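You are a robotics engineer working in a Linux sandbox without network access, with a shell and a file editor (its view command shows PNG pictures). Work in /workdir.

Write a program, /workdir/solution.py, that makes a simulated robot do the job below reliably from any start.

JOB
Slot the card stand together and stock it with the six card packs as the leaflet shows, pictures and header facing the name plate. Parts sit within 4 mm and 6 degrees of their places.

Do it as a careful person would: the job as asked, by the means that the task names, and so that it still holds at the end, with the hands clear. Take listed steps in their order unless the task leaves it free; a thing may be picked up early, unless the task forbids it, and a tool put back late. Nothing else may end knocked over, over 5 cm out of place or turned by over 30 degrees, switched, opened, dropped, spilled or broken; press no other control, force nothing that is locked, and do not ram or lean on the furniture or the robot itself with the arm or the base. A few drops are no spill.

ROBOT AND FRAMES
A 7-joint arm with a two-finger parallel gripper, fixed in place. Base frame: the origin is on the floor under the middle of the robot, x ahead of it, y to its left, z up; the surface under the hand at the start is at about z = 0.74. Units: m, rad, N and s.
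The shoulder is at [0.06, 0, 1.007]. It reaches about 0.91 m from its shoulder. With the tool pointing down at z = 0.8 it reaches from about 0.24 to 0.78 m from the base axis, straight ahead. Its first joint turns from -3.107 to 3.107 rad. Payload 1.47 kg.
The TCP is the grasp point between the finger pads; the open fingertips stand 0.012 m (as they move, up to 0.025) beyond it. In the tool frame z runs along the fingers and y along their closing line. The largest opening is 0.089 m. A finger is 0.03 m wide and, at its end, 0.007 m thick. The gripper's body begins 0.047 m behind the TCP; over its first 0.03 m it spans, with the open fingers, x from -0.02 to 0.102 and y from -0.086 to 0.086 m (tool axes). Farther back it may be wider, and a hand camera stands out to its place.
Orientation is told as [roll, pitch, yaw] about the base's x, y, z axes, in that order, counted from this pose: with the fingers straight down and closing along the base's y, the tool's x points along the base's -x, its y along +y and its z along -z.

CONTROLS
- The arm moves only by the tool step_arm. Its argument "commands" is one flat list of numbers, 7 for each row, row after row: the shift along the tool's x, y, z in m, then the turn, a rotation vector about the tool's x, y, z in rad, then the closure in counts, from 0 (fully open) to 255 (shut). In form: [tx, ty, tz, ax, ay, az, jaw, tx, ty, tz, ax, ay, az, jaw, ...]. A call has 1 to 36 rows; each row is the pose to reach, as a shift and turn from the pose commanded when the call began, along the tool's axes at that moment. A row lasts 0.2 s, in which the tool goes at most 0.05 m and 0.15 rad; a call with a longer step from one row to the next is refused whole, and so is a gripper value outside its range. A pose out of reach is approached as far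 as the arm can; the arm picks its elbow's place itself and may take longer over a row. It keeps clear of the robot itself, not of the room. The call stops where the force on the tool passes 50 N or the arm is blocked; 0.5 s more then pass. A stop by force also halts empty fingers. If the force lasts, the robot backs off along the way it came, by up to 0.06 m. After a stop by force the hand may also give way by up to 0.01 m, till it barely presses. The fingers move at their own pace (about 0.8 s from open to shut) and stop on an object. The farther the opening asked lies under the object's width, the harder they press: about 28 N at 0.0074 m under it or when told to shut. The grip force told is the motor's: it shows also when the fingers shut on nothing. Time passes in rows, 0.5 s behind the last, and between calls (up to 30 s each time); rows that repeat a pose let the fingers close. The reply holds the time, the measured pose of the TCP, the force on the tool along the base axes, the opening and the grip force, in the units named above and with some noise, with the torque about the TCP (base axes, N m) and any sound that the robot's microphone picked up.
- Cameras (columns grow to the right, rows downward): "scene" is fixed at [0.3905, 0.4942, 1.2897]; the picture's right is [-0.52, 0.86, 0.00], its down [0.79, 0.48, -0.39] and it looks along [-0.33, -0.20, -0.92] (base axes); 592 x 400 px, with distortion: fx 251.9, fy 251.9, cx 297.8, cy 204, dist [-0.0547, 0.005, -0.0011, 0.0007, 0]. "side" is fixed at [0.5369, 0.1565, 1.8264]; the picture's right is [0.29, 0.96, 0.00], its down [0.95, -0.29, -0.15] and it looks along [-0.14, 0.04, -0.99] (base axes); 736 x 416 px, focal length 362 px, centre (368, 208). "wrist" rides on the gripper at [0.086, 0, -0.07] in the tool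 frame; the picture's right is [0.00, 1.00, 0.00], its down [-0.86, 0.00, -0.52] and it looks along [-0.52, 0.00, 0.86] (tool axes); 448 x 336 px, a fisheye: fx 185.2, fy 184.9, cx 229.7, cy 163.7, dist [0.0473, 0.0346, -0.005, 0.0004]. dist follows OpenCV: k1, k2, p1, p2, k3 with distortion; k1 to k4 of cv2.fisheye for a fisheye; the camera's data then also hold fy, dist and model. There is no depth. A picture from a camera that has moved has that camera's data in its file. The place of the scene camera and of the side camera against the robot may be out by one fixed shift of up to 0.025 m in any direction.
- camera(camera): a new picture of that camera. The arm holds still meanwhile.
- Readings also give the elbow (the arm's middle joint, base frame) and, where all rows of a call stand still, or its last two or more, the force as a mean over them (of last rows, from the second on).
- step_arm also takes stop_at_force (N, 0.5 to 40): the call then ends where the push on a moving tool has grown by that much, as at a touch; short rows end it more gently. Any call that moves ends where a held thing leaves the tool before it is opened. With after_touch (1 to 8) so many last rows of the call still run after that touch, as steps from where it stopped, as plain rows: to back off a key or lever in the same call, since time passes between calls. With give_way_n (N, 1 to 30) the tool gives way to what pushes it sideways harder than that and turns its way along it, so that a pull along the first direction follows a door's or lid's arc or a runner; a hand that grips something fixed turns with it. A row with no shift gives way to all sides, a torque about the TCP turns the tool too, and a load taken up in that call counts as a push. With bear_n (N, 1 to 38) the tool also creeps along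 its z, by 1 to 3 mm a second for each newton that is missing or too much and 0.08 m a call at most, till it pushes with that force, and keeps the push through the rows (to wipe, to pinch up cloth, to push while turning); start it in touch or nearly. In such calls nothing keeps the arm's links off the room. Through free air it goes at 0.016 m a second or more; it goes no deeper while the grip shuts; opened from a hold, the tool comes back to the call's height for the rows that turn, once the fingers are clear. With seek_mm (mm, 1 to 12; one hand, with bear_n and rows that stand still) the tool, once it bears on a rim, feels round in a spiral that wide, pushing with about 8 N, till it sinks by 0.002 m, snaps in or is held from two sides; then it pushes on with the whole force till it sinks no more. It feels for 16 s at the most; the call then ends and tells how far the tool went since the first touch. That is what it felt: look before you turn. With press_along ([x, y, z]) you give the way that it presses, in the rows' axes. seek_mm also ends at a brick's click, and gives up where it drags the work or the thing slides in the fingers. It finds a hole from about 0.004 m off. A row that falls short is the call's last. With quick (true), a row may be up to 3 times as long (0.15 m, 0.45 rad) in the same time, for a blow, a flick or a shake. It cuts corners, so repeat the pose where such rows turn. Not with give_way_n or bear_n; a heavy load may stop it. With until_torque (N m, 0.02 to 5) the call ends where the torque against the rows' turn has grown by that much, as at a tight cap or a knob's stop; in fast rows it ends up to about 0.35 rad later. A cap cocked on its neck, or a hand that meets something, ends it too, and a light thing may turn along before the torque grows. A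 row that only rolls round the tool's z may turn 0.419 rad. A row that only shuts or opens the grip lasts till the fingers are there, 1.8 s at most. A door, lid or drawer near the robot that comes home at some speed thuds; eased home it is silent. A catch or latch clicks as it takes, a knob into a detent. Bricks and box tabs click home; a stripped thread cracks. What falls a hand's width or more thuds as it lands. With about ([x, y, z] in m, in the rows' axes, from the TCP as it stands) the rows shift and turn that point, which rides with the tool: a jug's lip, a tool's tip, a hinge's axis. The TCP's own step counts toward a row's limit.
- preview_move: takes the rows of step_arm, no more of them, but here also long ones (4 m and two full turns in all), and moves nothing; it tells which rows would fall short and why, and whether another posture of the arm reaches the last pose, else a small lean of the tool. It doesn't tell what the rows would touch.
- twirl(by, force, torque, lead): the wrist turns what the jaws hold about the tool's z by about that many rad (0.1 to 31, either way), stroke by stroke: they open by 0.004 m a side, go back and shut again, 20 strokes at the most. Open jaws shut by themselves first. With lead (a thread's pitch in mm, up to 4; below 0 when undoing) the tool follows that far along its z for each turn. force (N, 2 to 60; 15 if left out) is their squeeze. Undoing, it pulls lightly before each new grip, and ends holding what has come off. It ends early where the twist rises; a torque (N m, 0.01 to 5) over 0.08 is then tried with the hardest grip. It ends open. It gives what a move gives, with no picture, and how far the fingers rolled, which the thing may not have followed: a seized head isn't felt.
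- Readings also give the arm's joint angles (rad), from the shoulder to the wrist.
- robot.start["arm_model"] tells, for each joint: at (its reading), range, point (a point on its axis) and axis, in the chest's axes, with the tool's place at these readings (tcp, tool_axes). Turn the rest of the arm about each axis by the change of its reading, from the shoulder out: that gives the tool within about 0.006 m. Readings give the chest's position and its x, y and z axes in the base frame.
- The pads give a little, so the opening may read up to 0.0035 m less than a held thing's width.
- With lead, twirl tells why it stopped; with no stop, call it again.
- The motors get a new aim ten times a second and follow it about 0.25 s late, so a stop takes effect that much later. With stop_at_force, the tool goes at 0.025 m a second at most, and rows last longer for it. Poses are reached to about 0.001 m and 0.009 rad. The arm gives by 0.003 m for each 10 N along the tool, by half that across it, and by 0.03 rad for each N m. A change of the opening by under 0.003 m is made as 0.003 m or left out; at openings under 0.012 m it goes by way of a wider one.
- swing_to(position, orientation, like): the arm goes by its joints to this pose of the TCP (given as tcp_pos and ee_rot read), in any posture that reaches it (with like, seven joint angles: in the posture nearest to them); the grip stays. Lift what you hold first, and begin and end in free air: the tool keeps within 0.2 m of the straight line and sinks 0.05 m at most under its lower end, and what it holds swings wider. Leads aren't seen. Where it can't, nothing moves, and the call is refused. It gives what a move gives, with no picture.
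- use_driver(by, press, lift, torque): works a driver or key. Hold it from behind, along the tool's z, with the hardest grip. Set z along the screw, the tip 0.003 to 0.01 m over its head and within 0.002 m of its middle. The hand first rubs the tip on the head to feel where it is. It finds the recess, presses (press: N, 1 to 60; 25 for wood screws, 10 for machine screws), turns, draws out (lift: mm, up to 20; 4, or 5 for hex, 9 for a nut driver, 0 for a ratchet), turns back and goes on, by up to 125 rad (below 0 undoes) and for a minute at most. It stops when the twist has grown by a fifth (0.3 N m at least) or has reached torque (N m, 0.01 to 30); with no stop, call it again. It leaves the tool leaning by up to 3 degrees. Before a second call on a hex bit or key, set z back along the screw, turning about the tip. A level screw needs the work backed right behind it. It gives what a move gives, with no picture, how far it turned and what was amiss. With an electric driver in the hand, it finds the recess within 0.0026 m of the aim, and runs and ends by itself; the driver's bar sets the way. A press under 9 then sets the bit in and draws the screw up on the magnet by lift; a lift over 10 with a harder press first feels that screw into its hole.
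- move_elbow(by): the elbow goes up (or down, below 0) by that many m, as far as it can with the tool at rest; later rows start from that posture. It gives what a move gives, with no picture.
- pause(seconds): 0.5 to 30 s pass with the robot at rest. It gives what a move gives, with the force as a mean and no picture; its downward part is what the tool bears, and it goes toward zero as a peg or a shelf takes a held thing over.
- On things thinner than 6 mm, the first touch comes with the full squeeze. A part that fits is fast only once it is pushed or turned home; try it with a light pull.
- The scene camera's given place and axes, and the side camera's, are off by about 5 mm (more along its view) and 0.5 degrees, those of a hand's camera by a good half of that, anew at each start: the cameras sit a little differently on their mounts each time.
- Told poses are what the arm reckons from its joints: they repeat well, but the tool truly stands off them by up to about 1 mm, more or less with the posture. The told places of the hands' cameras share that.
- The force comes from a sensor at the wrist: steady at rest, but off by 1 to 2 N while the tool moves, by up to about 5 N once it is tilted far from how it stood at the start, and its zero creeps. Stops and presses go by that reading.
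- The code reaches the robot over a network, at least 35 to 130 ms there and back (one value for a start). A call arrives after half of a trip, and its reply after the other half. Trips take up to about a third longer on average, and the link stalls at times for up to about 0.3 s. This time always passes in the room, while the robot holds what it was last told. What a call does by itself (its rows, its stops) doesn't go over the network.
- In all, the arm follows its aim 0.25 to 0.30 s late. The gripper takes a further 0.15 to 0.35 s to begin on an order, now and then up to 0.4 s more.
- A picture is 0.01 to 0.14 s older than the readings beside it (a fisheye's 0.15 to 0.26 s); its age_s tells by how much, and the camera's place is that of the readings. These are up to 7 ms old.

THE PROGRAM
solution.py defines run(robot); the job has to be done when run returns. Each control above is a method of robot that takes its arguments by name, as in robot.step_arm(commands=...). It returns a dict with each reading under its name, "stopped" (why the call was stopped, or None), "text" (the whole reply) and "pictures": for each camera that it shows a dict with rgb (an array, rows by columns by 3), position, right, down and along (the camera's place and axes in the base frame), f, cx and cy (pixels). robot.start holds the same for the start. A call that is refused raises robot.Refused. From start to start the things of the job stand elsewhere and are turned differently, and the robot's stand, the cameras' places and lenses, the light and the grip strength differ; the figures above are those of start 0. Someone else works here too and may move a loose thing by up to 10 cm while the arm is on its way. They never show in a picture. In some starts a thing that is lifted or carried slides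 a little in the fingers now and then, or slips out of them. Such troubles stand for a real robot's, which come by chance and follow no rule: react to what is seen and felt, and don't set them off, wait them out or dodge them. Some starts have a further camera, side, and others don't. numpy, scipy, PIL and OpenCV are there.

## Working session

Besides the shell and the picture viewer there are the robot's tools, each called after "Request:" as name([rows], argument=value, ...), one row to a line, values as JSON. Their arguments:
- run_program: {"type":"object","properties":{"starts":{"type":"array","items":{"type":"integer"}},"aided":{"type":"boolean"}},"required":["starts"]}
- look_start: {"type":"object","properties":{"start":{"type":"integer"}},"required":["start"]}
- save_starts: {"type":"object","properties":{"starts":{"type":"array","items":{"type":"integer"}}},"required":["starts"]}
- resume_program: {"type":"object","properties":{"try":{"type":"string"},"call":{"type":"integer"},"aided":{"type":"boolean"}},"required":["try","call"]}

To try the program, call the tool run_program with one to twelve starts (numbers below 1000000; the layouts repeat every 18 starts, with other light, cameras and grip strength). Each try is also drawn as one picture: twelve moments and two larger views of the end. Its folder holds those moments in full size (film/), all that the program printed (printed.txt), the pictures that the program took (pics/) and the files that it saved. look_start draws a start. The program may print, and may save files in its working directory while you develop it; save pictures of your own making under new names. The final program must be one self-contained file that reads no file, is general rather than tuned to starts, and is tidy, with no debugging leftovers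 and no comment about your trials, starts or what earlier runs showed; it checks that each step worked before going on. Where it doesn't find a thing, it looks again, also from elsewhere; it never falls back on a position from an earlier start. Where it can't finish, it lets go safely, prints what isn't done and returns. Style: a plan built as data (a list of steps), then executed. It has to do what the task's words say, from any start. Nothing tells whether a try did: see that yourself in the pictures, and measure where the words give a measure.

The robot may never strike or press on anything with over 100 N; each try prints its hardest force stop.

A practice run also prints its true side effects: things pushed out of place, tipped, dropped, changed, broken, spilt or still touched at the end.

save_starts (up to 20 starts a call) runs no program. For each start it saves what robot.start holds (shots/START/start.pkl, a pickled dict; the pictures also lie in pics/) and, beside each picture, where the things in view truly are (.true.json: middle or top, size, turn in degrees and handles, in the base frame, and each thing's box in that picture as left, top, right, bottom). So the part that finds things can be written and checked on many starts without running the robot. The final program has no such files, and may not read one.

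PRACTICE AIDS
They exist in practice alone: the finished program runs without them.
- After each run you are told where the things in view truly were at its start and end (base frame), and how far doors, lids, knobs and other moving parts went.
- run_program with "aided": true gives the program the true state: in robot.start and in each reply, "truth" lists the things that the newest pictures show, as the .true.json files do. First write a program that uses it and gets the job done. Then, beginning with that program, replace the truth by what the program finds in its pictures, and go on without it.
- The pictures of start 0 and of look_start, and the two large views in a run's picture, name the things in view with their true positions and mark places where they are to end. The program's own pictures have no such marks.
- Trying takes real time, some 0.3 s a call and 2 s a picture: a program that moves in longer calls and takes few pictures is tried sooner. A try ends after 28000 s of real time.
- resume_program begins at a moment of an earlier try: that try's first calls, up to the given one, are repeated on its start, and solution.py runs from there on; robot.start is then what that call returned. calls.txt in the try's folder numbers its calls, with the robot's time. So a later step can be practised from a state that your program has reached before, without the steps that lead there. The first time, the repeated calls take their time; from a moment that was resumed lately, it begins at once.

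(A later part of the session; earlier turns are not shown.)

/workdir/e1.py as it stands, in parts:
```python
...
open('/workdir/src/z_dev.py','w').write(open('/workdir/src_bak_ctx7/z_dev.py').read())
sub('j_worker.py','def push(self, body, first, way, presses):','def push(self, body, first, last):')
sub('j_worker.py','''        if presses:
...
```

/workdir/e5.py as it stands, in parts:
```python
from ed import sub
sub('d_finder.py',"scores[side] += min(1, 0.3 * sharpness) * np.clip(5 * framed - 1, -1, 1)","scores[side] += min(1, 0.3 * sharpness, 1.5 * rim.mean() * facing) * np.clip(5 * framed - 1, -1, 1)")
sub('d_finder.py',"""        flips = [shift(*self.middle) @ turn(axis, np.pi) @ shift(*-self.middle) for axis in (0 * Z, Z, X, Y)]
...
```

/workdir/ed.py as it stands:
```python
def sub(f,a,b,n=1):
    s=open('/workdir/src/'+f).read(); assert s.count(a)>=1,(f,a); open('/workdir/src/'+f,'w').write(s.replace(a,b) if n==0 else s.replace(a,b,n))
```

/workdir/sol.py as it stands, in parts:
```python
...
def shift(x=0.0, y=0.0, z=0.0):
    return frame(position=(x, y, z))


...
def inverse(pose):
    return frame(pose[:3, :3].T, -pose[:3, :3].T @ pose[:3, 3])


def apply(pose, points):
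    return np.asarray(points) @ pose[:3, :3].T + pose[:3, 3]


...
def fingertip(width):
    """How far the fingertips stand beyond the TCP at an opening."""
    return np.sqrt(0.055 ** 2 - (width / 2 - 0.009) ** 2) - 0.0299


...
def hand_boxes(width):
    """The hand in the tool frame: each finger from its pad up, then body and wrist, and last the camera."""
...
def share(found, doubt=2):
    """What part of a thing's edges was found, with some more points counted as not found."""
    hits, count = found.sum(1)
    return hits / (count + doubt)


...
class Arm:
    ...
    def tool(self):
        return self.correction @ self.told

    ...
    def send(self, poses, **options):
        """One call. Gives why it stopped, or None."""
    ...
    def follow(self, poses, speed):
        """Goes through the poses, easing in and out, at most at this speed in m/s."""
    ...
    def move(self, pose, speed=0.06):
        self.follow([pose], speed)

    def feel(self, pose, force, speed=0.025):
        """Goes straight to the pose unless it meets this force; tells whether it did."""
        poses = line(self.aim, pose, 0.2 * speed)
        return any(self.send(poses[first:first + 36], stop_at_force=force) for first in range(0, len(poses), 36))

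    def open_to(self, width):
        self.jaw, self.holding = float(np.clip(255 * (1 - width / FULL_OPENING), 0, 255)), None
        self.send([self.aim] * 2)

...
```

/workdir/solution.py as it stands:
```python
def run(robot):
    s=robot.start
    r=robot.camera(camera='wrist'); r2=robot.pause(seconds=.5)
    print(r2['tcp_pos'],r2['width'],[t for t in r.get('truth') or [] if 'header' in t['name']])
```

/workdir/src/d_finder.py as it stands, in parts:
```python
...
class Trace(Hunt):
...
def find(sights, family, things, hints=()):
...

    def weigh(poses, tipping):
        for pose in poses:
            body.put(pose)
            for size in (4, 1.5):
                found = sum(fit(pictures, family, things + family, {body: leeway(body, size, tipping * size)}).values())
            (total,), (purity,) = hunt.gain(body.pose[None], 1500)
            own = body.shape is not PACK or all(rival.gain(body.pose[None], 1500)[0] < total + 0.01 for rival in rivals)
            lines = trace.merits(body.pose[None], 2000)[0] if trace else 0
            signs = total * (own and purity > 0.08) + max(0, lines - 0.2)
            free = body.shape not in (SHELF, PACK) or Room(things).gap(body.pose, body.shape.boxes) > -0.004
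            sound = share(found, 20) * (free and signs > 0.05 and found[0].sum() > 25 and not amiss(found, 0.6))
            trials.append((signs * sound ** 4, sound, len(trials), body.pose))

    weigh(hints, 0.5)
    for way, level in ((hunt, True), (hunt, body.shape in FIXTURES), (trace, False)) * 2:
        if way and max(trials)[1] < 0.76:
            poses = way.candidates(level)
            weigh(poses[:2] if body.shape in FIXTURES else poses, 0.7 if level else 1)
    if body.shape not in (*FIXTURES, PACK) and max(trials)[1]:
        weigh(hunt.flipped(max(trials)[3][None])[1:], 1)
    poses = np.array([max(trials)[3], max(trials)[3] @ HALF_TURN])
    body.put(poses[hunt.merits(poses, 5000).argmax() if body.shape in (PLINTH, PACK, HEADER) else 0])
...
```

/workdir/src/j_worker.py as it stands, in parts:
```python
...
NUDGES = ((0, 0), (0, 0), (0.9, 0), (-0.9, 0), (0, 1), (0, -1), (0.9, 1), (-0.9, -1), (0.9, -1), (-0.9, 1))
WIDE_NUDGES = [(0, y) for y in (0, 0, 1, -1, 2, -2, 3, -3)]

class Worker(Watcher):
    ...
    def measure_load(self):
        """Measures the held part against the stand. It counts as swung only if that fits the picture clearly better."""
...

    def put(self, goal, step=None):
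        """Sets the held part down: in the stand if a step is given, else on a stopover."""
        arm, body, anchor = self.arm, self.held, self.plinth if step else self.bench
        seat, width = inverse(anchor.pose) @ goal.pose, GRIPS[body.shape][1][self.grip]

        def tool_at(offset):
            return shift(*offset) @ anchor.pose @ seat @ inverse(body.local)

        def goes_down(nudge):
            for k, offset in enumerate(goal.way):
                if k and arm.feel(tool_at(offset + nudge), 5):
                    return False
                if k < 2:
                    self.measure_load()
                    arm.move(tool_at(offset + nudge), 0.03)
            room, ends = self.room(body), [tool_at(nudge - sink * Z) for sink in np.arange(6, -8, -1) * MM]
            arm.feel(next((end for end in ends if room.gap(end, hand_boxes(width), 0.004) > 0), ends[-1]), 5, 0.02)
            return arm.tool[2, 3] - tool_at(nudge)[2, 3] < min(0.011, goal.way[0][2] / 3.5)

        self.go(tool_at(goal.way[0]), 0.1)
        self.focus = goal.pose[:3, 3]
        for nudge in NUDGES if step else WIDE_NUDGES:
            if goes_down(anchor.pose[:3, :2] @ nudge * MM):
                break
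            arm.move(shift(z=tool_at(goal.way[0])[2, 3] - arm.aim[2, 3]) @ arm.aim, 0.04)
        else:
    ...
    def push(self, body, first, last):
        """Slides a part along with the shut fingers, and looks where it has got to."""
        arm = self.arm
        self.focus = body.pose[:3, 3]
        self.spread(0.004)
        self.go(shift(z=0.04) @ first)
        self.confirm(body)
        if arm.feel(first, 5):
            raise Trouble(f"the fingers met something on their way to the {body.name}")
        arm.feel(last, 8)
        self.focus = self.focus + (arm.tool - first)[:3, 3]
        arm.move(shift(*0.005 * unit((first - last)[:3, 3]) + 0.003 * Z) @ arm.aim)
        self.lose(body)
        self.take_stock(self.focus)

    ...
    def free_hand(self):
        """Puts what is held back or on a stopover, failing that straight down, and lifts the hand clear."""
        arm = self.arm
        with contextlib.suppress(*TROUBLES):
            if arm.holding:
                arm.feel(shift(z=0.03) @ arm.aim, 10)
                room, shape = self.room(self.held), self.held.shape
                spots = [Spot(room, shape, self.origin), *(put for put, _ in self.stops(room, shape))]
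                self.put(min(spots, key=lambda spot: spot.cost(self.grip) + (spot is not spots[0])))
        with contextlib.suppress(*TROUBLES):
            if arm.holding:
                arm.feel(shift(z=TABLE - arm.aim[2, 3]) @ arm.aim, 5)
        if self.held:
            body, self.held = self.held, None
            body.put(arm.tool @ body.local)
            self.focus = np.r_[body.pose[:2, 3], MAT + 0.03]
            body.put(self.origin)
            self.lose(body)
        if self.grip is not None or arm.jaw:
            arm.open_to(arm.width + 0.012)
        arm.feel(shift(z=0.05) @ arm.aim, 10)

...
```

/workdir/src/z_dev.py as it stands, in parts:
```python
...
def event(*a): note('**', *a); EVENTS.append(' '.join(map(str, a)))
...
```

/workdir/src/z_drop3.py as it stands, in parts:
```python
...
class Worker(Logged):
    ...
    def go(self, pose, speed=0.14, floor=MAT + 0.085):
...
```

```bash
cd /workdir; cat ed.py; python - <<'E'
from ed import sub
sub('d_finder.py','''    def weigh(poses, tipping):
        for pose in poses:''','''    def weigh(poses, tipping, hinted=False):
        for pose in poses:''')
sub('d_finder.py','''            signs = total * (own and purity > 0.08) + max(0, lines - 0.2)
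''','''            divider = hinted and body.shape is SHELF and share(found[:, 1:], 10) > 0.6
            signs = total * (own and purity > 0.08) + max(0, lines - 0.2) + 0.1 * divider
''')
sub('d_finder.py','weigh(hints, 0.5)','weigh(hints, 0.5, hinted=True)')
sub('j_worker.py','''        def goes_down(nudge):
            for k, offset in enumerate(goal.way):
                if k and arm.feel(tool_at(offset + nudge), 5):
                    return False
                if k < 2:
                    self.measure_load()
                    arm.move(tool_at(offset + nudge), 0.03)
            room, ends = self.room(body), [tool_at(nudge - sink * Z) for sink in np.arange(6, -8, -1) * MM]
            arm.feel(next((end for end in ends if room.gap(end, hand_boxes(width), 0.004) > 0), ends[-1]), 5, 0.02)
            return arm.tool[2, 3] - tool_at(nudge)[2, 3] < min(0.011, goal.way[0][2] / 3.5)

        self.go(tool_at(goal.way[0]), 0.1)
        self.focus = goal.pose[:3, 3]
        for nudge in NUDGES if step else WIDE_NUDGES:
            if goes_down(anchor.pose[:3, :2] @ nudge * MM):
                break
            arm.move''','''        def go_down(nudge):
            for k, offset in enumerate(goal.way):
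                if k and arm.feel(tool_at(offset + nudge), 5):
                    return
                if k < 2:
                    self.measure_load()
                    arm.move(tool_at(offset + nudge), 0.03)
            room, ends = self.room(body), [tool_at(nudge - sink * Z) for sink in np.arange(6, -8, -1) * MM]
            arm.feel(next((end for end in ends if room.gap(end, hand_boxes(width), 0.004) > 0), ends[-1]), 5, 0.02)

        self.go(tool_at(goal.way[0]), 0.1)
        self.focus = goal.pose[:3, 3]
        for nudge in NUDGES if step else WIDE_NUDGES:
            go_down(anchor.pose[:3, :2] @ nudge * MM)
            short = arm.tool[2, 3] - tool_at(0 * Z)[2, 3]
            if short < min(0.011, goal.way[0][2] / 3.5):
                break
            if short < 0.024 and body.shape in STANCES and self.was_in_slot():
                body.local = shift(*-short * arm.tool[2, :3]) @ body.local
            arm.move''')
sub('j_worker.py','''    def put(self, goal, step=None):''','''    def was_in_slot(self):
        """Whether a panel that has stopped too high has only slid in the fingers: then it stops higher by the slot."""
        arm, low, level = self.arm, self.arm.aim, self.arm.tool[2, 3]
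        beside = shift(*0.005 * (low @ self.held.local)[:3, self.held.shape.boxes[0, 1].argmin()]) @ low
        arm.follow([shift(z=0.022) @ low, shift(z=0.022) @ beside], 0.03)
        arm.feel(beside, 5, 0.02)
        return arm.tool[2, 3] - level > 0.007

    def put(self, goal, step=None):''')
sub('j_worker.py','(0, 0, 1, -1, 2, -2, 3, -3)]','(0, 0, 1, -1, 2, -2, 3, -3, 0)]')
sub('j_worker.py','''        arm = self.arm
        with contextlib.suppress(*TROUBLES):
            if arm.holding:
                arm.feel(shift(z=0.03) @ arm.aim, 10)''','''        arm, focus = self.arm, self.focus
        with contextlib.suppress(*TROUBLES):
            if arm.holding:
                arm.feel(shift(z=0.03) @ arm.aim, 10)''')
sub('j_worker.py','''(spot is not spots[0])))
''','''(spot is not spots[0])))
                self.focus = focus
''')
E
awk 'length>120' src/[a-y]_*.py; cat src/z_drop3.py src/z_resume.py mkresume.py
```

```text
def sub(f,a,b,n=1):
    s=open('/workdir/src/'+f).read(); assert s.count(a)>=1,(f,a); open('/workdir/src/'+f,'w').write(s.replace(a,b) if n==0 else s.replace(a,b,n))

# dev only: lets go of panels on the way, to exercise the recovery
Logged = Worker
class Worker(Logged):
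    def __init__(self, robot):
        super().__init__(robot); self.dropped = set(); self.rng = np.random.default_rng(int(abs(robot.start['joint angles'][0]) * 1e3 + robot.start['pictures']['wrist']['rgb'].sum()) % 99991)
    def go(self, pose, speed=0.14, floor=MAT + 0.085):
        b, arm = self.held, self.arm
        if b and b.shape in (SHELF, PACK) and b not in self.dropped and self.rng.random() < 0.35:
            self.dropped.add(b)
            legs = route(self.room(b), [(np.eye(4), hand_boxes(round(arm.width, 3))), (b.local, b.shape.boxes)], arm.aim, pose, arm.spin, floor)
            P = sum(legs, []); k = int(len(P) * self.rng.uniform(.1, .95)) + 1
            arm.follow(P[:k], speed); w = arm.width; arm.open_to(w + .004); arm.open_to(0)
            raise Trouble('test drop')
        if b: self.dropped.add(b)
        super().go(pose, speed, floor)
    def attempt(self, step):
        self.fails = 0
        return super().attempt(step)
    def take_stock(self, target):
        self.fails += 1
        if self.fails > 6: raise RuntimeError('gave up')
        return super().take_stock(target)

STATE = {'state': [{'name': 'bench', 'shape': 'BENCH', 'pose': [[0.7155647037211732, 0.6985464585755411, 3.1999006618637524e-10, 0.6189958148460676], [-0.6985464585755407, 0.7155647037211733, 6.895784037336289e-10, 0.29371987107180925], [2.527289549339354e-10, -7.169658936740189e-10, 0.9999999999999997, 0.7459999997501217], [0.0, 0.0, 0.0, 1.0]], 'held': False, 'placed': False, 'parent': None}, {'name': 'leaflet', 'shape': 'LEAFLET', 'pose': [[0.7092901963636311, 0.32583771797743677, -0.625089752664126, 0.6774355180807414], [-0.7046052733960527, 0.3540665195361782, -0.6149539075784554, 0.35496947333201695], [0.020948175216846318, 0.8766223139338821, 0.48072288552584075, 0.7494190569883188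], [0.0, 0.0, 0.0, 1.0]], 'held': False, 'placed': False, 'parent': None}, {'name': 'rack', 'shape': 'RACK', 'pose': [[0.7149852777065098, 0.6991395087269371, 1.1868107796600477e-11, 0.2758823988423999], [-0.6991395087269371, 0.7149852777065087, -1.557358363046807e-10, 0.3004848470221441], [-1.1736659843403443e-10, 1.0305136711468871e-10, 0.999999999999995, 0.7459999998548573], [0.0, 0.0, 0.0, 1.0]], 'held': False, 'placed': False, 'parent': None}, {'name': 'low rail', 'shape': 'LOW_RAIL', 'pose': [[0.747157408889792, -0.6646463633855838, -0.0010089496693356595, 0.4577230863206507], [0.66464682719175, 0.7471576556336887, 0.00018091961486814293, 0.24474093336211963], [0.0006335969055058793, -0.0008057706271821964, 0.9999994746440334, 0.7663857689886845], [0.0, 0.0, 0.0, 1.0]], 'held': False, 'placed': True, 'parent': 'plinth'}, {'name': 'tall rail', 'shape': 'TALL_RAIL', 'pose': [[-0.7481105915820888, 0.663566694910639, -0.0031279654875535482, 0.48118841172388976], [-0.6635565279594327, -0.7481167790167931, -0.0037442163342766292, 0.21857506886328992], [-0.004824620723389806, -0.000725505978348921, 0.9999880982669893, 0.7670877923776048], [0.0, 0.0, 0.0, 1.0]], 'held': False, 'placed': True, 'parent': 'plinth'}, {'name': 'tall rail', 'shape': 'TALL_RAIL', 'pose': [[-0.7465542363925842, 0.6653222323237831, 0.0017604828897844875, 0.504891971578785], [-0.6653244709813275, -0.74655290150753, -0.0014538102009286793, 0.19266679009811105], [0.00034704136116596316, -0.0022566405117312154, 0.9999973935643872, 0.8012076612176888], [0.0, 0.0, 0.0, 1.0]], 'held': False, 'placed': True, 'parent': 'plinth'}, {'name': 'left side', 'shape': 'LEFT_SIDE', 'pose': [[-0.7475532467495469, 0.6641984716859963, 0.0021291980231873463, 0.5564806450329378], [-0.6641895965580447, -0.7475550751447354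, 0.0036863870401472243, 0.2616218722287707], [0.004040185426330024, 0.0013415794246243022, 0.9999909384919756, 0.7542801220997709], [0.0, 0.0, 0.0, 1.0]], 'held': False, 'placed': True, 'parent': 'plinth'}, {'name': 'right side', 'shape': 'RIGHT_SIDE', 'pose': [[-0.746112802596944, 0.6658144570177781, 0.0026066505478835275, 0.42980341761374785], [-0.6658086850758657, -0.7461172741572628, 0.002794294487133567, 0.14957588308889985], [0.0038053486681653616, 0.0003493283173377421, 0.9999926986188095, 0.7551633457222162], [0.0, 0.0, 0.0, 1.0]], 'held': False, 'placed': True, 'parent': 'plinth'}, {'name': 'header', 'shape': 'HEADER', 'pose': [[-0.7495028227965672, 0.6619816629617238, 0.005079027705055396, 0.5281247452266342], [-0.6619739254170938, -0.7495195206931018, 0.003318157299146721, 0.1663630109383041], [0.006003389697936777, -0.0008752156450240377, 0.9999815964853417, 0.8356679635843363], [0.0, 0.0, 0.0, 1.0]], 'held': False, 'placed': True, 'parent': 'plinth'}, {'name': 'plinth', 'shape': 'PLINTH', 'pose': [[-0.7468650734148825, 0.6649756101640016, -5.138998109071842e-10, 0.49293282581849485], [-0.6649756101639998, -0.7468650734148815, 3.5409214187300257e-10, 0.20565911739857684], [-1.4835118190490634e-10, 6.061898938567445e-10, 0.9999999999999893, 0.7639999998612722], [0.0, 0.0, 0.0, 1.0]], 'held': False, 'placed': False, 'parent': None}, {'name': 'strawberry pack', 'shape': 'PACK', 'pose': [[0.7500856283048732, 0.661340129654542, 0.0008849401090047183, 0.6363242987263411], [-0.6613356212511404, 0.750073916614847, 0.004931093026316879, 0.03869301700367359], [0.0025973592078322736, -0.00428398442763336, 0.9999874505225396, 0.7843364358923721], [0.0, 0.0, 0.0, 1.0]], 'held': False, 'placed': False, 'parent': None}, {'name': 'strawberry pack', 'shape': 'PACK', 'pose':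 [[0.7842464851759933, 0.6204487111608007, -0.0009204933454495721, 0.6347002011258911], [-0.6204463673844678, 0.7842464304559311, 0.001959978710276332, -0.11607687779142352], [0.0019379598851208288, -0.0009659896621682239, 0.9999976555849771, 0.7841692428301662], [0.0, 0.0, 0.0, 1.0]], 'held': False, 'placed': False, 'parent': None}, {'name': 'sunflower pack', 'shape': 'PACK', 'pose': [[0.6642775194251442, 0.7474857580678725, 0.000647048743681373, 0.5908010288750569], [-0.7474735911109135, 0.6642612136244657, 0.006345917262926171, -0.007960184635800394], [0.004313673392162388, -0.0046991020259571185, 0.9999796551240521, 0.7844837177735833], [0.0, 0.0, 0.0, 1.0]], 'held': False, 'placed': False, 'parent': None}, {'name': 'sunflower pack', 'shape': 'PACK', 'pose': [[0.7540656463874487, 0.656793663704835, -0.0026616264687186015, 0.7726416069209994], [-0.6567656152630987, 0.7540619542567428, 0.007035321640588457, 0.020878829418437144], [0.006627785932167415, -0.0035570296151254104, 0.9999717095968037, 0.784353669730803], [0.0, 0.0, 0.0, 1.0]], 'held': False, 'placed': False, 'parent': None}, {'name': 'rose pack', 'shape': 'PACK', 'pose': [[-0.7479437589546396, 0.6636568474766757, -0.011820416157750301, 0.5483500579685833], [-0.6637618577525751, -0.7478094675440309, 0.014184373245336338, 0.20878894243423543], [0.0005741373183562724, 0.01845505483180826, 0.9998295261280244, 0.8824246593597724], [0.0, 0.0, 0.0, 1.0]], 'held': False, 'placed': True, 'parent': 'plinth'}, {'name': 'shelf', 'shape': 'SHELF', 'pose': [[0.7460966647145387, -0.6658366970033035, 0.0011224195259253108, 0.5177822124392387], [0.6658011244174253, 0.746072339212394, 0.009215605603144555, 0.17883818763048662], [-0.006973494556966427, -0.006128424421400529, 0.999956905465146, 0.8390540284383207], [0.0, 0.0, 0.0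, 1.0]], 'held': False, 'placed': True, 'parent': 'plinth'}, {'name': 'shelf', 'shape': 'SHELF', 'pose': [[0.7475798308806146, -0.6641719397940231, -0.00017564389021811053, 0.4937243324798202], [0.6641638316109442, 0.7475693435692742, 0.005146001871882307, 0.20445148898046855], [-0.003286524057718872, -0.00396370352821873, 0.9999867438189506, 0.804701589169459], [0.0, 0.0, 0.0, 1.0]], 'held': False, 'placed': True, 'parent': 'plinth'}, {'name': 'shelf', 'shape': 'SHELF', 'pose': [[0.7424551432400686, -0.6698713519886639, 0.0057211940421114495, 0.4692123705949259], [0.6698594687675908, 0.7424767446293323, 0.004071337251839014, 0.23143475337762529], [-0.006975125717069843, 0.0008096107192722056, 0.9999753457718011, 0.7704615241582846], [0.0, 0.0, 0.0, 1.0]], 'held': False, 'placed': True, 'parent': 'plinth'}, {'name': 'rose pack', 'shape': 'PACK', 'pose': [[-0.9504823280705048, -0.00035377709540597993, -0.31077840798138084, 0.6622172374809867], [-0.3107780505822078, -0.0008142924787541255, 0.9504821619599616, 0.29831506008371633], [-0.0005893233386718072, 0.9999996058846857, 0.0006640244548856022, 0.7560410339266705], [0.0, 0.0, 0.0, 1.0]], 'held': False, 'placed': False, 'parent': None}], 'mount': [[0.0056037117868066545, -0.8548198652013141, -0.518894590905915, 0.08491748870060026], [0.9999831705247839, 0.005569824199005365, 0.0016234917901504732, 0.0002654033697330301], [0.001502358615948885, -0.5188949557623379, 0.8548366907210934, -0.07040295884182614], [0.0, 0.0, 0.0, 1.0]], 'white': [171.29803466796875, 149.11764526367188, 125.6509780883789]}
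Resumed = Worker
class Worker(Resumed):
    def survey(self):
        self.things = [Body(s['name'], globals()[s['shape']], np.array(s['pose'])) for s in STATE['state']]
        self.bench = self.things[0]; self.rack, self.plinth = (next(b for b in self.things if b.name == k) for k in ('rack', 'plinth'))
        self.mount.local, self.white = np.array(STATE['mount']), np.array(STATE['white'])
        for s, b in zip(STATE['state'], self.things):
            if s['parent'] == 'rack': b.put(b.pose, self.rack)
        for st in FITTINGS:
            for s, b in zip(STATE['state'], self.things):
                if s['placed'] and b.name == st.part and self.in_place(st, b, .01, .2): self.placed[st] = b; b.put(b.pose, self.plinth)
        self.arm.open_to(self.arm.width)
    def gather(self): pass
# usage: mkresume.py RUN LOGINDEX  -> src/z_resume.py
from data import *
n,i=sys.argv[1],int(sys.argv[2]); L=log(n); l=L[i]; st=l.get('after') or l['before']
white=next(x['white'] for x in L if x['white'] is not None)
data=dict(state=[{**s,'pose':s['pose'].tolist()} for s in st],mount=l['mount'].tolist(),white=white.tolist())
open('src/z_resume.py','w').write(f'''
STATE = {data!r}
Resumed = Worker
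class Worker(Resumed):
    def survey(self):
        self.things = [Body(s['name'], globals()[s['shape']], np.array(s['pose'])) for s in STATE['state']]
        self.bench = self.things[0]; self.rack, self.plinth = (next(b for b in self.things if b.name == k) for k in ('rack', 'plinth'))
        self.mount.local, self.white = np.array(STATE['mount']), np.array(STATE['white'])
        for s, b in zip(STATE['state'], self.things):
            if s['parent'] == 'rack': b.put(b.pose, self.rack)
        for st in FITTINGS:
            for s, b in zip(STATE['state'], self.things):
                if s['placed'] and b.name == st.part and self.in_place(st, b, .01, .2): self.placed[st] = b; b.put(b.pose, self.plinth)
        self.arm.open_to(self.arm.width)
    def gather(self): pass
''')
t=l['t']; print([x for x in open(f'runs/{n}/calls.txt') if 'camera' in x and abs(float(x.split()[1])-t)<.5])
```

```bash
cd /workdir; cat > src/z_slide.py <<'E'

# dev only: regrips parts higher without telling the model, as a long slide would leave them
Logged = Worker
class Worker(Logged):
    def take(self, body, grip):
        arm = self.arm; feel = arm.feel
        def feel3(pose, force, *a):
            if force == 12 and body.shape is not PACK:
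                tip = apply(inverse(body.local), fingertip(arm.width) * Z); top = (body.shape.boxes[:, 0, 2] + body.shape.boxes[:, 1, 2])[np.abs(body.shape.boxes[:, 0, :2] - tip[:2]).__le__(body.shape.boxes[:, 1, :2] + 1e-3).all(1)].max()
                s = top - tip[2] - 0.0055; event('fake slide', body.name, round(s * 1e3))
                jaw = arm.jaw; arm.open_to(arm.width + .006); arm.move(shift(z=s) @ arm.aim); arm.jaw = jaw; arm.send([arm.aim] * 2); arm.holding = arm.width
                pose = shift(z=s) @ pose
            return feel(pose, force, *a)
        arm.feel = feel3
        try: return super().take(body, grip)
        finally: arm.feel = feel
    def was_in_slot(self):
        r = super().was_in_slot(); event('in slot', self.held.name, r); return r
E
./build.sh z_dev.py z_slide.py; cat build.sh; tail -5 solution.py
```

```text
#!/bin/bash
cd /workdir; cat src/[a-y]_*.py > solution.py; for f in "$@"; do cat src/$f >> solution.py; done; python3 -c "import ast;ast.parse(open('solution.py').read())"
        arm.feel = feel3
        try: return super().take(body, grip)
        finally: arm.feel = feel
    def was_in_slot(self):
        r = super().was_in_slot(); event('in slot', self.held.name, r); return r
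```

Request:
run_program(starts=[82,83], aided=true)

```text
start 82: the program ran to its end; ended at 788 s after 405 calls; force stops 0; side effects: none; picture: runs/040_start82/film.png
truly, at the start (base frame, m): stand plinth middle [0.437, 0.243, 0.755], turned -129.0 degrees; stepped side middle [0.324, 0.421, 0.824], turned -134.0 degrees; stepped side middle [0.367, 0.465, 0.824], turned -134.0 degrees; low rail middle [0.229, 0.323, 0.771], turned -44.0 degrees; tall rail middle [0.26, 0.355, 0.788], turned -44.0 degrees; tall rail middle [0.292, 0.387, 0.788], turned -44.0 degrees; header panel middle [0.403, 0.502, 0.814], turned -44.0 degrees; divided shelf middle [0.727, 0.118, 0.772], turned -44.0 degrees; strawberry card pack middle [0.598, 0.054, 0.784], turned -74.0 degrees; strawberry card pack middle [0.699, -0.126, 0.783], turned 102.0 degrees; divided shelf middle [0.869, 0.179, 0.772], turned 75.0 degrees; sunflower card pack middle [0.737, 0.026, 0.784], turned -55.0 degrees; sunflower card pack middle [0.531, -0.017, 0.784], turned -27.0 degrees; divided shelf middle [0.59, 0.335, 0.772], turned -44.0 degrees; rose card pack middle [0.635, 0.109, 0.784], turned -41.0 degrees; rose card pack middle [0.714, -0.042, 0.784], turned 102.0 degrees
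truly, at the end (base frame, m): stand plinth middle [0.438, 0.243, 0.755], turned -130.0 degrees; stepped side middle [0.489, 0.305, 0.825], turned -129.0 degrees; stepped side middle [0.386, 0.18, 0.825], turned -130.0 degrees; low rail middle [0.397, 0.276, 0.786], turned -129.0 degrees; tall rail middle [0.424, 0.253, 0.803], turned -129.0 degrees; tall rail middle [0.451, 0.231, 0.837], turned -129.0 degrees; header panel middle [0.478, 0.209, 0.897], turned -129.0 degrees; divided shelf middle [0.465, 0.219, 0.864], turned -129.0 degrees; strawberry card pack middle [0.382, 0.232, 0.813], turned -129.0 degrees; strawberry card pack middle [0.437, 0.299, 0.813], turned -129.0 degrees; divided shelf middle [0.438, 0.242, 0.83], turned 51.0 degrees; sunflower card pack middle [0.41, 0.209, 0.847], turned -129.0 degrees; sunflower card pack middle [0.465, 0.277, 0.847], turned -130.0 degrees; divided shelf middle [0.411, 0.264, 0.796], turned 51.0 degrees; rose card pack middle [0.491, 0.254, 0.881], turned -129.0 degrees; rose card pack middle [0.437, 0.188, 0.881], turned -129.0 degrees
The stand is built and stocked.
move shelf aside w4 lean 35>35; fake slide shelf 10; fake slide left side 13; in slot left side True; fake slide right side 13; in slot right side True; in slot right side False; in slot right side False; fake slide low rail 5; fake slide tall rail 13; fake slide tall rail 12; fake slide header 13; in slot header True; fake slide shelf 1; fake slide shelf 5; fake slide shelf 5 | worst 2.2

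start 83: the program ran to its end; ended at 1234 s after 555 calls; force stops 0; side effects: none; picture: runs/040_start83/film.png
truly, at the start (base frame, m): stand plinth middle [0.493, 0.207, 0.755], turned -138.0 degrees; stepped side middle [0.371, 0.399, 0.824], turned -134.0 degrees; stepped side middle [0.414, 0.443, 0.824], turned -134.0 degrees; low rail middle [0.276, 0.301, 0.771], turned -44.0 degrees; tall rail middle [0.307, 0.333, 0.788], turned -44.0 degrees; tall rail middle [0.339, 0.365, 0.788], turned -44.0 degrees; header panel middle [0.45, 0.48, 0.814], turned -44.0 degrees; divided shelf middle [0.797, 0.093, 0.772], turned 125.0 degrees; strawberry card pack middle [0.636, 0.04, 0.784], turned -41.0 degrees; strawberry card pack middle [0.634, -0.113, 0.784], turned -38.0 degrees; divided shelf middle [0.801, 0.178, 0.772], turned 140.0 degrees; sunflower card pack middle [0.771, 0.023, 0.784], turned -41.0 degrees; sunflower card pack middle [0.591, -0.006, 0.784], turned -48.0 degrees; divided shelf middle [0.663, 0.293, 0.772], turned 132.0 degrees; rose card pack middle [0.699, 0.075, 0.784], turned -112.0 degrees; rose card pack middle [0.813, -0.064, 0.784], turned -65.0 degrees
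truly, at the end (base frame, m): stand plinth middle [0.493, 0.207, 0.755], turned -138.0 degrees; stepped side middle [0.554, 0.26, 0.825], turned -139.0 degrees; stepped side middle [0.433, 0.153, 0.825], turned -139.0 degrees; low rail middle [0.458, 0.246, 0.786], turned 42.0 degrees; tall rail middle [0.482, 0.22, 0.803], turned -138.0 degrees; tall rail middle [0.505, 0.193, 0.837], turned -138.0 degrees; header panel middle [0.528, 0.167, 0.897], turned -138.0 degrees; divided shelf middle [0.412, 0.296, 0.76], turned 45.0 degrees; strawberry card pack middle [0.636, 0.04, 0.784], turned -41.0 degrees; strawberry card pack middle [0.634, -0.113, 0.784], turned -38.0 degrees; divided shelf middle [0.494, 0.206, 0.83], turned 42.0 degrees; sunflower card pack middle [0.771, 0.023, 0.784], turned -41.0 degrees; sunflower card pack middle [0.591, -0.006, 0.784], turned -48.0 degrees; divided shelf middle [0.473, 0.24, 0.829], turned -135.0 degrees; rose card pack middle [0.549, 0.21, 0.877], turned -138.0 degrees; rose card pack middle [0.506, 0.173, 0.802], turned -81.0 degrees
Stopped at: install rose pack, because no rose pack can be taken.
Not in place: rose pack, sunflower pack, sunflower pack, strawberry pack, strawberry pack
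fake slide left side 13; in slot left side False; in slot left side False; in slot left side False; in slot left side False; in slot left side False; in slot left side False; in slot left side False; in slot left side False; in slot left side False; in slot left side False; t164 #23 TROUBLE the left side does not go in left side z0.895; in slot left side True; fake slide left side 12; in slot left side False; in slot left side True; in slot left side False; swung left side 0.3 -7.4 9.1 -4.4 -0.2 0.0; in slot left side False; in slot left side False; fake slide right side 13; swung right side 0.5 -0.4 -11.7 0.5 -0.3 0.7; in slot right side False; fake slide low rail 5; fake slide tall rail 13; fake slide tall rail 13; fake slide header 13; in slot header True; fake slide shelf 4; fake slide shelf 5; fake slide shelf 4; t574 #73 TROUBLE the part slipped out of the fingers shelf z0.892; lose shelf; fake slide shelf 2; swung shelf -0.1 -4.4 -13.9 -14.5 0.3 0.1; swung shelf -0.4 -5.7 -6.0 -11.5 0.1 -0.3; swung shelf -0.2 1.7 -7.5 -12.2 0.1 -0.6; swung rose pack 0.2 2.7 -5.8 3.4 -0.2 -0.3; lose rose pack; review rose pack redo []; review rose pack redo ['rose pack']; t874 #117 TROUBLE no rose pack can be taken None z0.967; t921 #120 TROUBLE no rose pack can be taken None z1.097; t968 #123 TROUBLE no rose pack can be taken None z1.097; t1014 #126 TROUBLE no rose pack can be taken None z1.097; t1060 #129 TROUBLE no rose pack can be taken None z1.097; t1107 #132 TROUBLE no rose pack c | worst 3.0
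```

```bash
cd /workdir; sed -n '/move left side/,/move low rail/p' runs/040_start83/detail.txt | cut -c1-150 | head -130
```

```text
move left side final w5 lean 0>0
11 t77 take left side 0.94/159 d[0.4 0.2 0.0 -0.0 -0.1 0.1] hand[1.0 0.0 0.7] 
  feel False 0.4 -0.5 0.2 0.0 0.2 0.0 | 0.1 0.1 0.2
12 t82 take left side 0.91/98 d[-0.0 -0.1 -0.1 0.0 -0.1 0.0] hand[0.9 -0.3 1.1] 
** fake slide left side 13
  feel False -0.3 0.6 -0.1 -0.1 0.2 0.0 | -0.2 -0.2 -0.3
13 t93 measure_load left side 0.86/94 d[-0.1 0.1 -2.4 -0.0 -0.1 0.3] hand[0.1 0.2 0.4] 
  >> 95.2 ["stopped in row 3: the force on the tool changed by as much as was asked; the commanded pose now lies on the row's line, as far along as th
  feel True -0.7 0.2 -26.7 -0.1 -0.3 -0.1 | 1.1 -1.0 0.1
  feel False 0.0 0.3 -1.6 -0.1 -0.2 -0.0 | -0.7 0.2 3.1
** in slot left side False
14 t100 measure_load left side 0.84/95 d[0.1 0.2 -0.5 -0.1 0.1 0.2] hand[0.1 0.2 0.7] 
  feel True 0.2 0.4 -27.6 -0.1 -0.0 -0.2 | -0.2 -0.3 0.6
  feel False 0.1 0.2 -0.5 -0.1 0.0 -0.2 | -0.1 0.0 -0.2
** in slot left side False
15 t106 measure_load left side 0.73/97 d[0.4 0.2 1.6 -0.1 -0.2 0.3] hand[0.1 0.3 0.6] 
  feel True 0.3 0.3 -29.0 0.2 -0.1 -0.0 | -0.2 -0.3 0.8
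  feel False 0.1 0.1 0.0 0.0 0.1 -0.0 | 0.1 -0.1 0.3
** in slot left side False
16 t113 measure_load left side 0.80/96 d[0.1 -0.1 -0.7 0.0 -0.1 0.1] hand[0.1 0.1 0.7] 
  feel True -0.7 -0.3 -27.9 0.5 0.0 -0.1 | -0.7 0.1 2.0
  feel True 0.1 0.4 0.1 0.1 0.0 -0.1 | -0.1 0.1 0.3
** in slot left side False
17 t121 measure_load left side 0.81/95 d[0.1 -0.0 -0.4 0.0 -0.0 -0.0] hand[0.2 0.0 0.7] 
  feel True -0.1 0.8 -27.2 -0.2 0.1 0.5 | -0.1 0.0 0.0
  feel True 0.6 0.3 -0.9 -0.1 0.1 -0.2 | 0.1 -0.2 0.4
** in slot left side False
18 t128 measure_load left side 0.81/97 d[-0.2 0.1 -0.1 -0.0 0.1 -0.1] hand[0.1 0.3 0.6] 
  feel True -0.3 0.2 -25.9 0.1 -0.0 0.1 | 0.5 -0.2 0.0
  feel True 0.3 0.2 -2.2 0.2 -0.1 0.1 | 0.1 -0.1 0.3
** in slot left side False
19 t135 measure_load left side 0.87/90 d[-0.4 0.1 -2.0 -0.0 0.0 -0.1] hand[0.4 0.1 0.6] 
  feel True 0.0 1.1 -24.0 -0.0 -0.0 0.1 | 0.1 -0.4 0.2
  feel True 0.6 1.2 -2.6 -0.1 -0.1 0.0 | 0.2 -0.2 0.4
** in slot left side False
20 t142 measure_load left side 0.86/94 d[-0.0 -0.1 -1.9 0.1 0.1 -0.1] hand[0.2 0.3 0.8] 
  feel True 0.0 1.0 -19.2 0.0 0.0 -0.3 | 0.0 -0.1 0.0
  feel True -0.0 0.6 -5.9 0.0 0.0 -0.4 | -0.1 0.0 0.5
** in slot left side False
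21 t150 measure_load left side 0.82/91 d[0.2 0.2 1.6 -0.1 -0.1 0.2] hand[0.1 0.2 0.4] 
  feel True 0.4 0.4 -26.5 0.0 0.1 -0.1 | -0.1 -0.1 0.3
  feel False 0.2 -0.1 0.0 0.0 0.1 -0.1 | -0.1 0.2 -0.1
** in slot left side False
22 t157 measure_load left side 0.83/92 d[0.2 0.1 0.7 -0.0 -0.1 0.1] hand[0.2 0.0 0.6] 
  feel True -0.1 0.9 -23.5 0.2 -0.1 0.0 | -0.4 -0.7 0.0
  feel True 0.1 0.7 -3.5 -0.0 -0.2 -0.0 | 0.2 0.2 0.6
** in slot left side False
** t164 #23 TROUBLE the left side does not go in left side z0.895
   at ['attempt', 'install', 'advance', 'shift_part', 'shift_part', 'put']
  feel False 0.1 -0.3 -0.2 -0.0 -0.2 -0.0 | -0.2 -0.1 -0.7
23 t174 measure_load left side 0.84/94 d[0.1 0.0 0.3 0.0 -0.0 -0.1] hand[1.1 -0.2 0.7] 
  feel True 0.3 0.5 -15.9 -0.3 0.2 -0.1 | -0.5 0.4 1.1
  feel True -0.1 0.8 -11.1 0.1 0.0 0.0 | -0.1 0.0 0.9
** in slot left side True
24 t182 measure_load left side 0.77/93 d[-0.1 -0.4 -2.6 0.1 0.0 -0.2] hand[1.0 -0.2 0.6] 
  feel True -0.1 0.1 -3.4 -0.3 -0.0 -0.2 | -0.3 -0.1 0.6
25 t189 put left side 0.87/156 d[0.4 -0.2 0.2 0.6 -0.4 -0.6] hand[1.0 -0.3 0.7] 
  feel False 0.2 -0.2 -0.5 -0.2 -0.0 -0.2 | 0.4 -0.1 0.1
adjust 3 #29 2.0 -0.2 -0.4 -0.2 0.2 0.0 rack:0.94 low :0.89 tall:0.83 tall:0.90 left:0.88 righ:0.86 head:0.92 plin:0.98 stra:0.97 stra:0.93 sunf:0.98 
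adjust 3 #29 2.0 -0.2 -0.4 -0.2 0.2 0.0 rack:0.94 low :0.89 tall:0.84 tall:0.88 left:0.91 righ:0.87 head:0.91 plin:0.98 stra:0.98 stra:0.93 sunf:0.98 
move left side final w5 lean 12>10
29 t215 take left side 0.94/176 d[1.9 0.1 0.5 -0.1 -1.0 0.3] hand[-0.2 -0.2 0.3] 
  feel False -0.0 -0.8 0.1 -0.1 -0.1 0.0 | 0.0 -0.4 0.7
30 t220 take left side 0.87/115 d[0.1 -0.0 0.1 0.0 -0.2 -0.0] hand[0.2 -0.4 0.7] 
** fake slide left side 12
  feel False -0.4 -0.5 -0.2 -0.1 0.0 0.0 | -0.1 -0.2 -0.1
31 t232 measure_load left side 0.85/112 d[-0.5 -0.2 -5.6 0.1 0.2 0.0] hand[-1.0 -0.1 0.6] 
  feel True -3.8 1.0 -20.5 -0.1 0.3 -0.1 | 0.0 -0.5 0.3
  feel True -0.9 0.3 -5.3 -0.4 0.1 -0.1 | 0.1 -0.1 1.0
** in slot left side False
32 t240 measure_load left side 0.81/109 d[0.5 -0.6 -4.1 0.2 -0.2 0.3] hand[-1.1 -0.3 0.6] 
  feel True -2.1 0.1 -14.2 -0.1 -0.0 0.0 | 0.1 -0.2 0.3
  feel True -1.4 0.2 -8.5 -0.2 -0.1 0.0 | 0.3 -0.2 1.1
** in slot left side True
33 t248 measure_load left side 0.74/110 d[0.2 -0.1 0.0 0.0 -0.1 0.2] hand[-0.8 0.2 0.2] 
  feel True -2.5 -0.3 -14.4 -0.0 -0.1 -0.1 | 0.2 -0.1 1.0
  feel False -0.1 -0.1 0.0 0.1 -0.0 0.4 | 0.2 -0.2 0.4
** in slot left side False
34 t255 measure_load left side 0.75/110 d[0.1 -0.1 0.7 0.0 -0.1 0.1] hand[-0.8 0.1 0.0] 
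** swung left side 0.3 -7.4 9.1 -4.4 -0.2 0.0
  feel True -4.4 -0.3 -16.0 0.1 0.3 -0.0 | -0.3 -0.3 0.3
  feel False -0.7 0.2 -2.7 -0.0 -0.0 -0.0 | -0.8 0.1 4.6
** in slot left side False
35 t263 measure_load left side 0.92/116 d[0.0 -0.4 0.7 0.0 -0.0 -0.2] hand[-0.6 0.1 0.6] 
  feel True -4.4 0.5 -16.7 0.5 -0.2 0.1 | -0.3 -0.4 0.1
  feel True -0.5 -0.4 -2.6 -0.1 -0.2 0.2 | 0.0 -0.2 1.2
** in slot left side False
36 t271 measure_load left side 0.84/116 d[-0.2 -0.1 0.2 -0.0 0.1 -0.2] hand[-0.8 0.1 0.5] 
  feel True -1.7 -0.4 -8.3 -0.0 -0.2 -0.2 | -0.7 0.0 2.1
37 t278 put left side 0.97/172 d[0.6 0.5 0.9 -0.2 -0.3 -0.1] hand[-0.4 0.0 0.5] 
move right side final w5 lean 0>0
38 t282 take right side 0.89/162 d[0.4 0.0 0.1 0.0 -0.1 0.3] hand[1.5 -0.2 0.6] rack:0.15
  feel False 0.1 -0.0 0.5 0.0 -0.1 -0.0 | 0.0 -0.2 0.3
39 t287 take right side 0.88/101 d[-0.2 -0.1 -0.2 0.1 -0.1 -0.1] hand[1.2 -0.3 1.0] rack:0.29
** fake slide right side 13
  feel False 0.1 -0.4 -0.2 0.0 -0.0 0.1 | 0.0 -0.3 -0.2
40 t299 measure_load right side 0.69/99 d[0.2 -0.3 -4.0 0.1 -0.1 0.2] hand[-0.1 -0.9 -0.2] 
** swung right side 0.5 -0.4 -11.7 0.5 -0.3 0.7
  feel True -0.2 0.2 -18.3 0.0 0.0 0.1 | 0.0 -0.2 0.9
  feel False 0.1 0.9 -2.0 0.0 0.0 0.2 | -0.7 0.5 4.6
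** in slot right side False
41 t306 measure_load right side 0.92/103 d[-0.4 0.1 -0.1 -0.1 0.0 -0.4] hand[-0.0 -0.8 0.1] 
  feel True 0.1 0.6 -8.3 0.0 0.1 0.1 | -0.1 -0.1 0.8
42 t313 put right side 0.91/158 d[-0.3 0.1 1.3 -0.1 -0.2 0.0] hand[-0.1 -1.0 -0.1] 
move low rail final w5 lean 0>0
```

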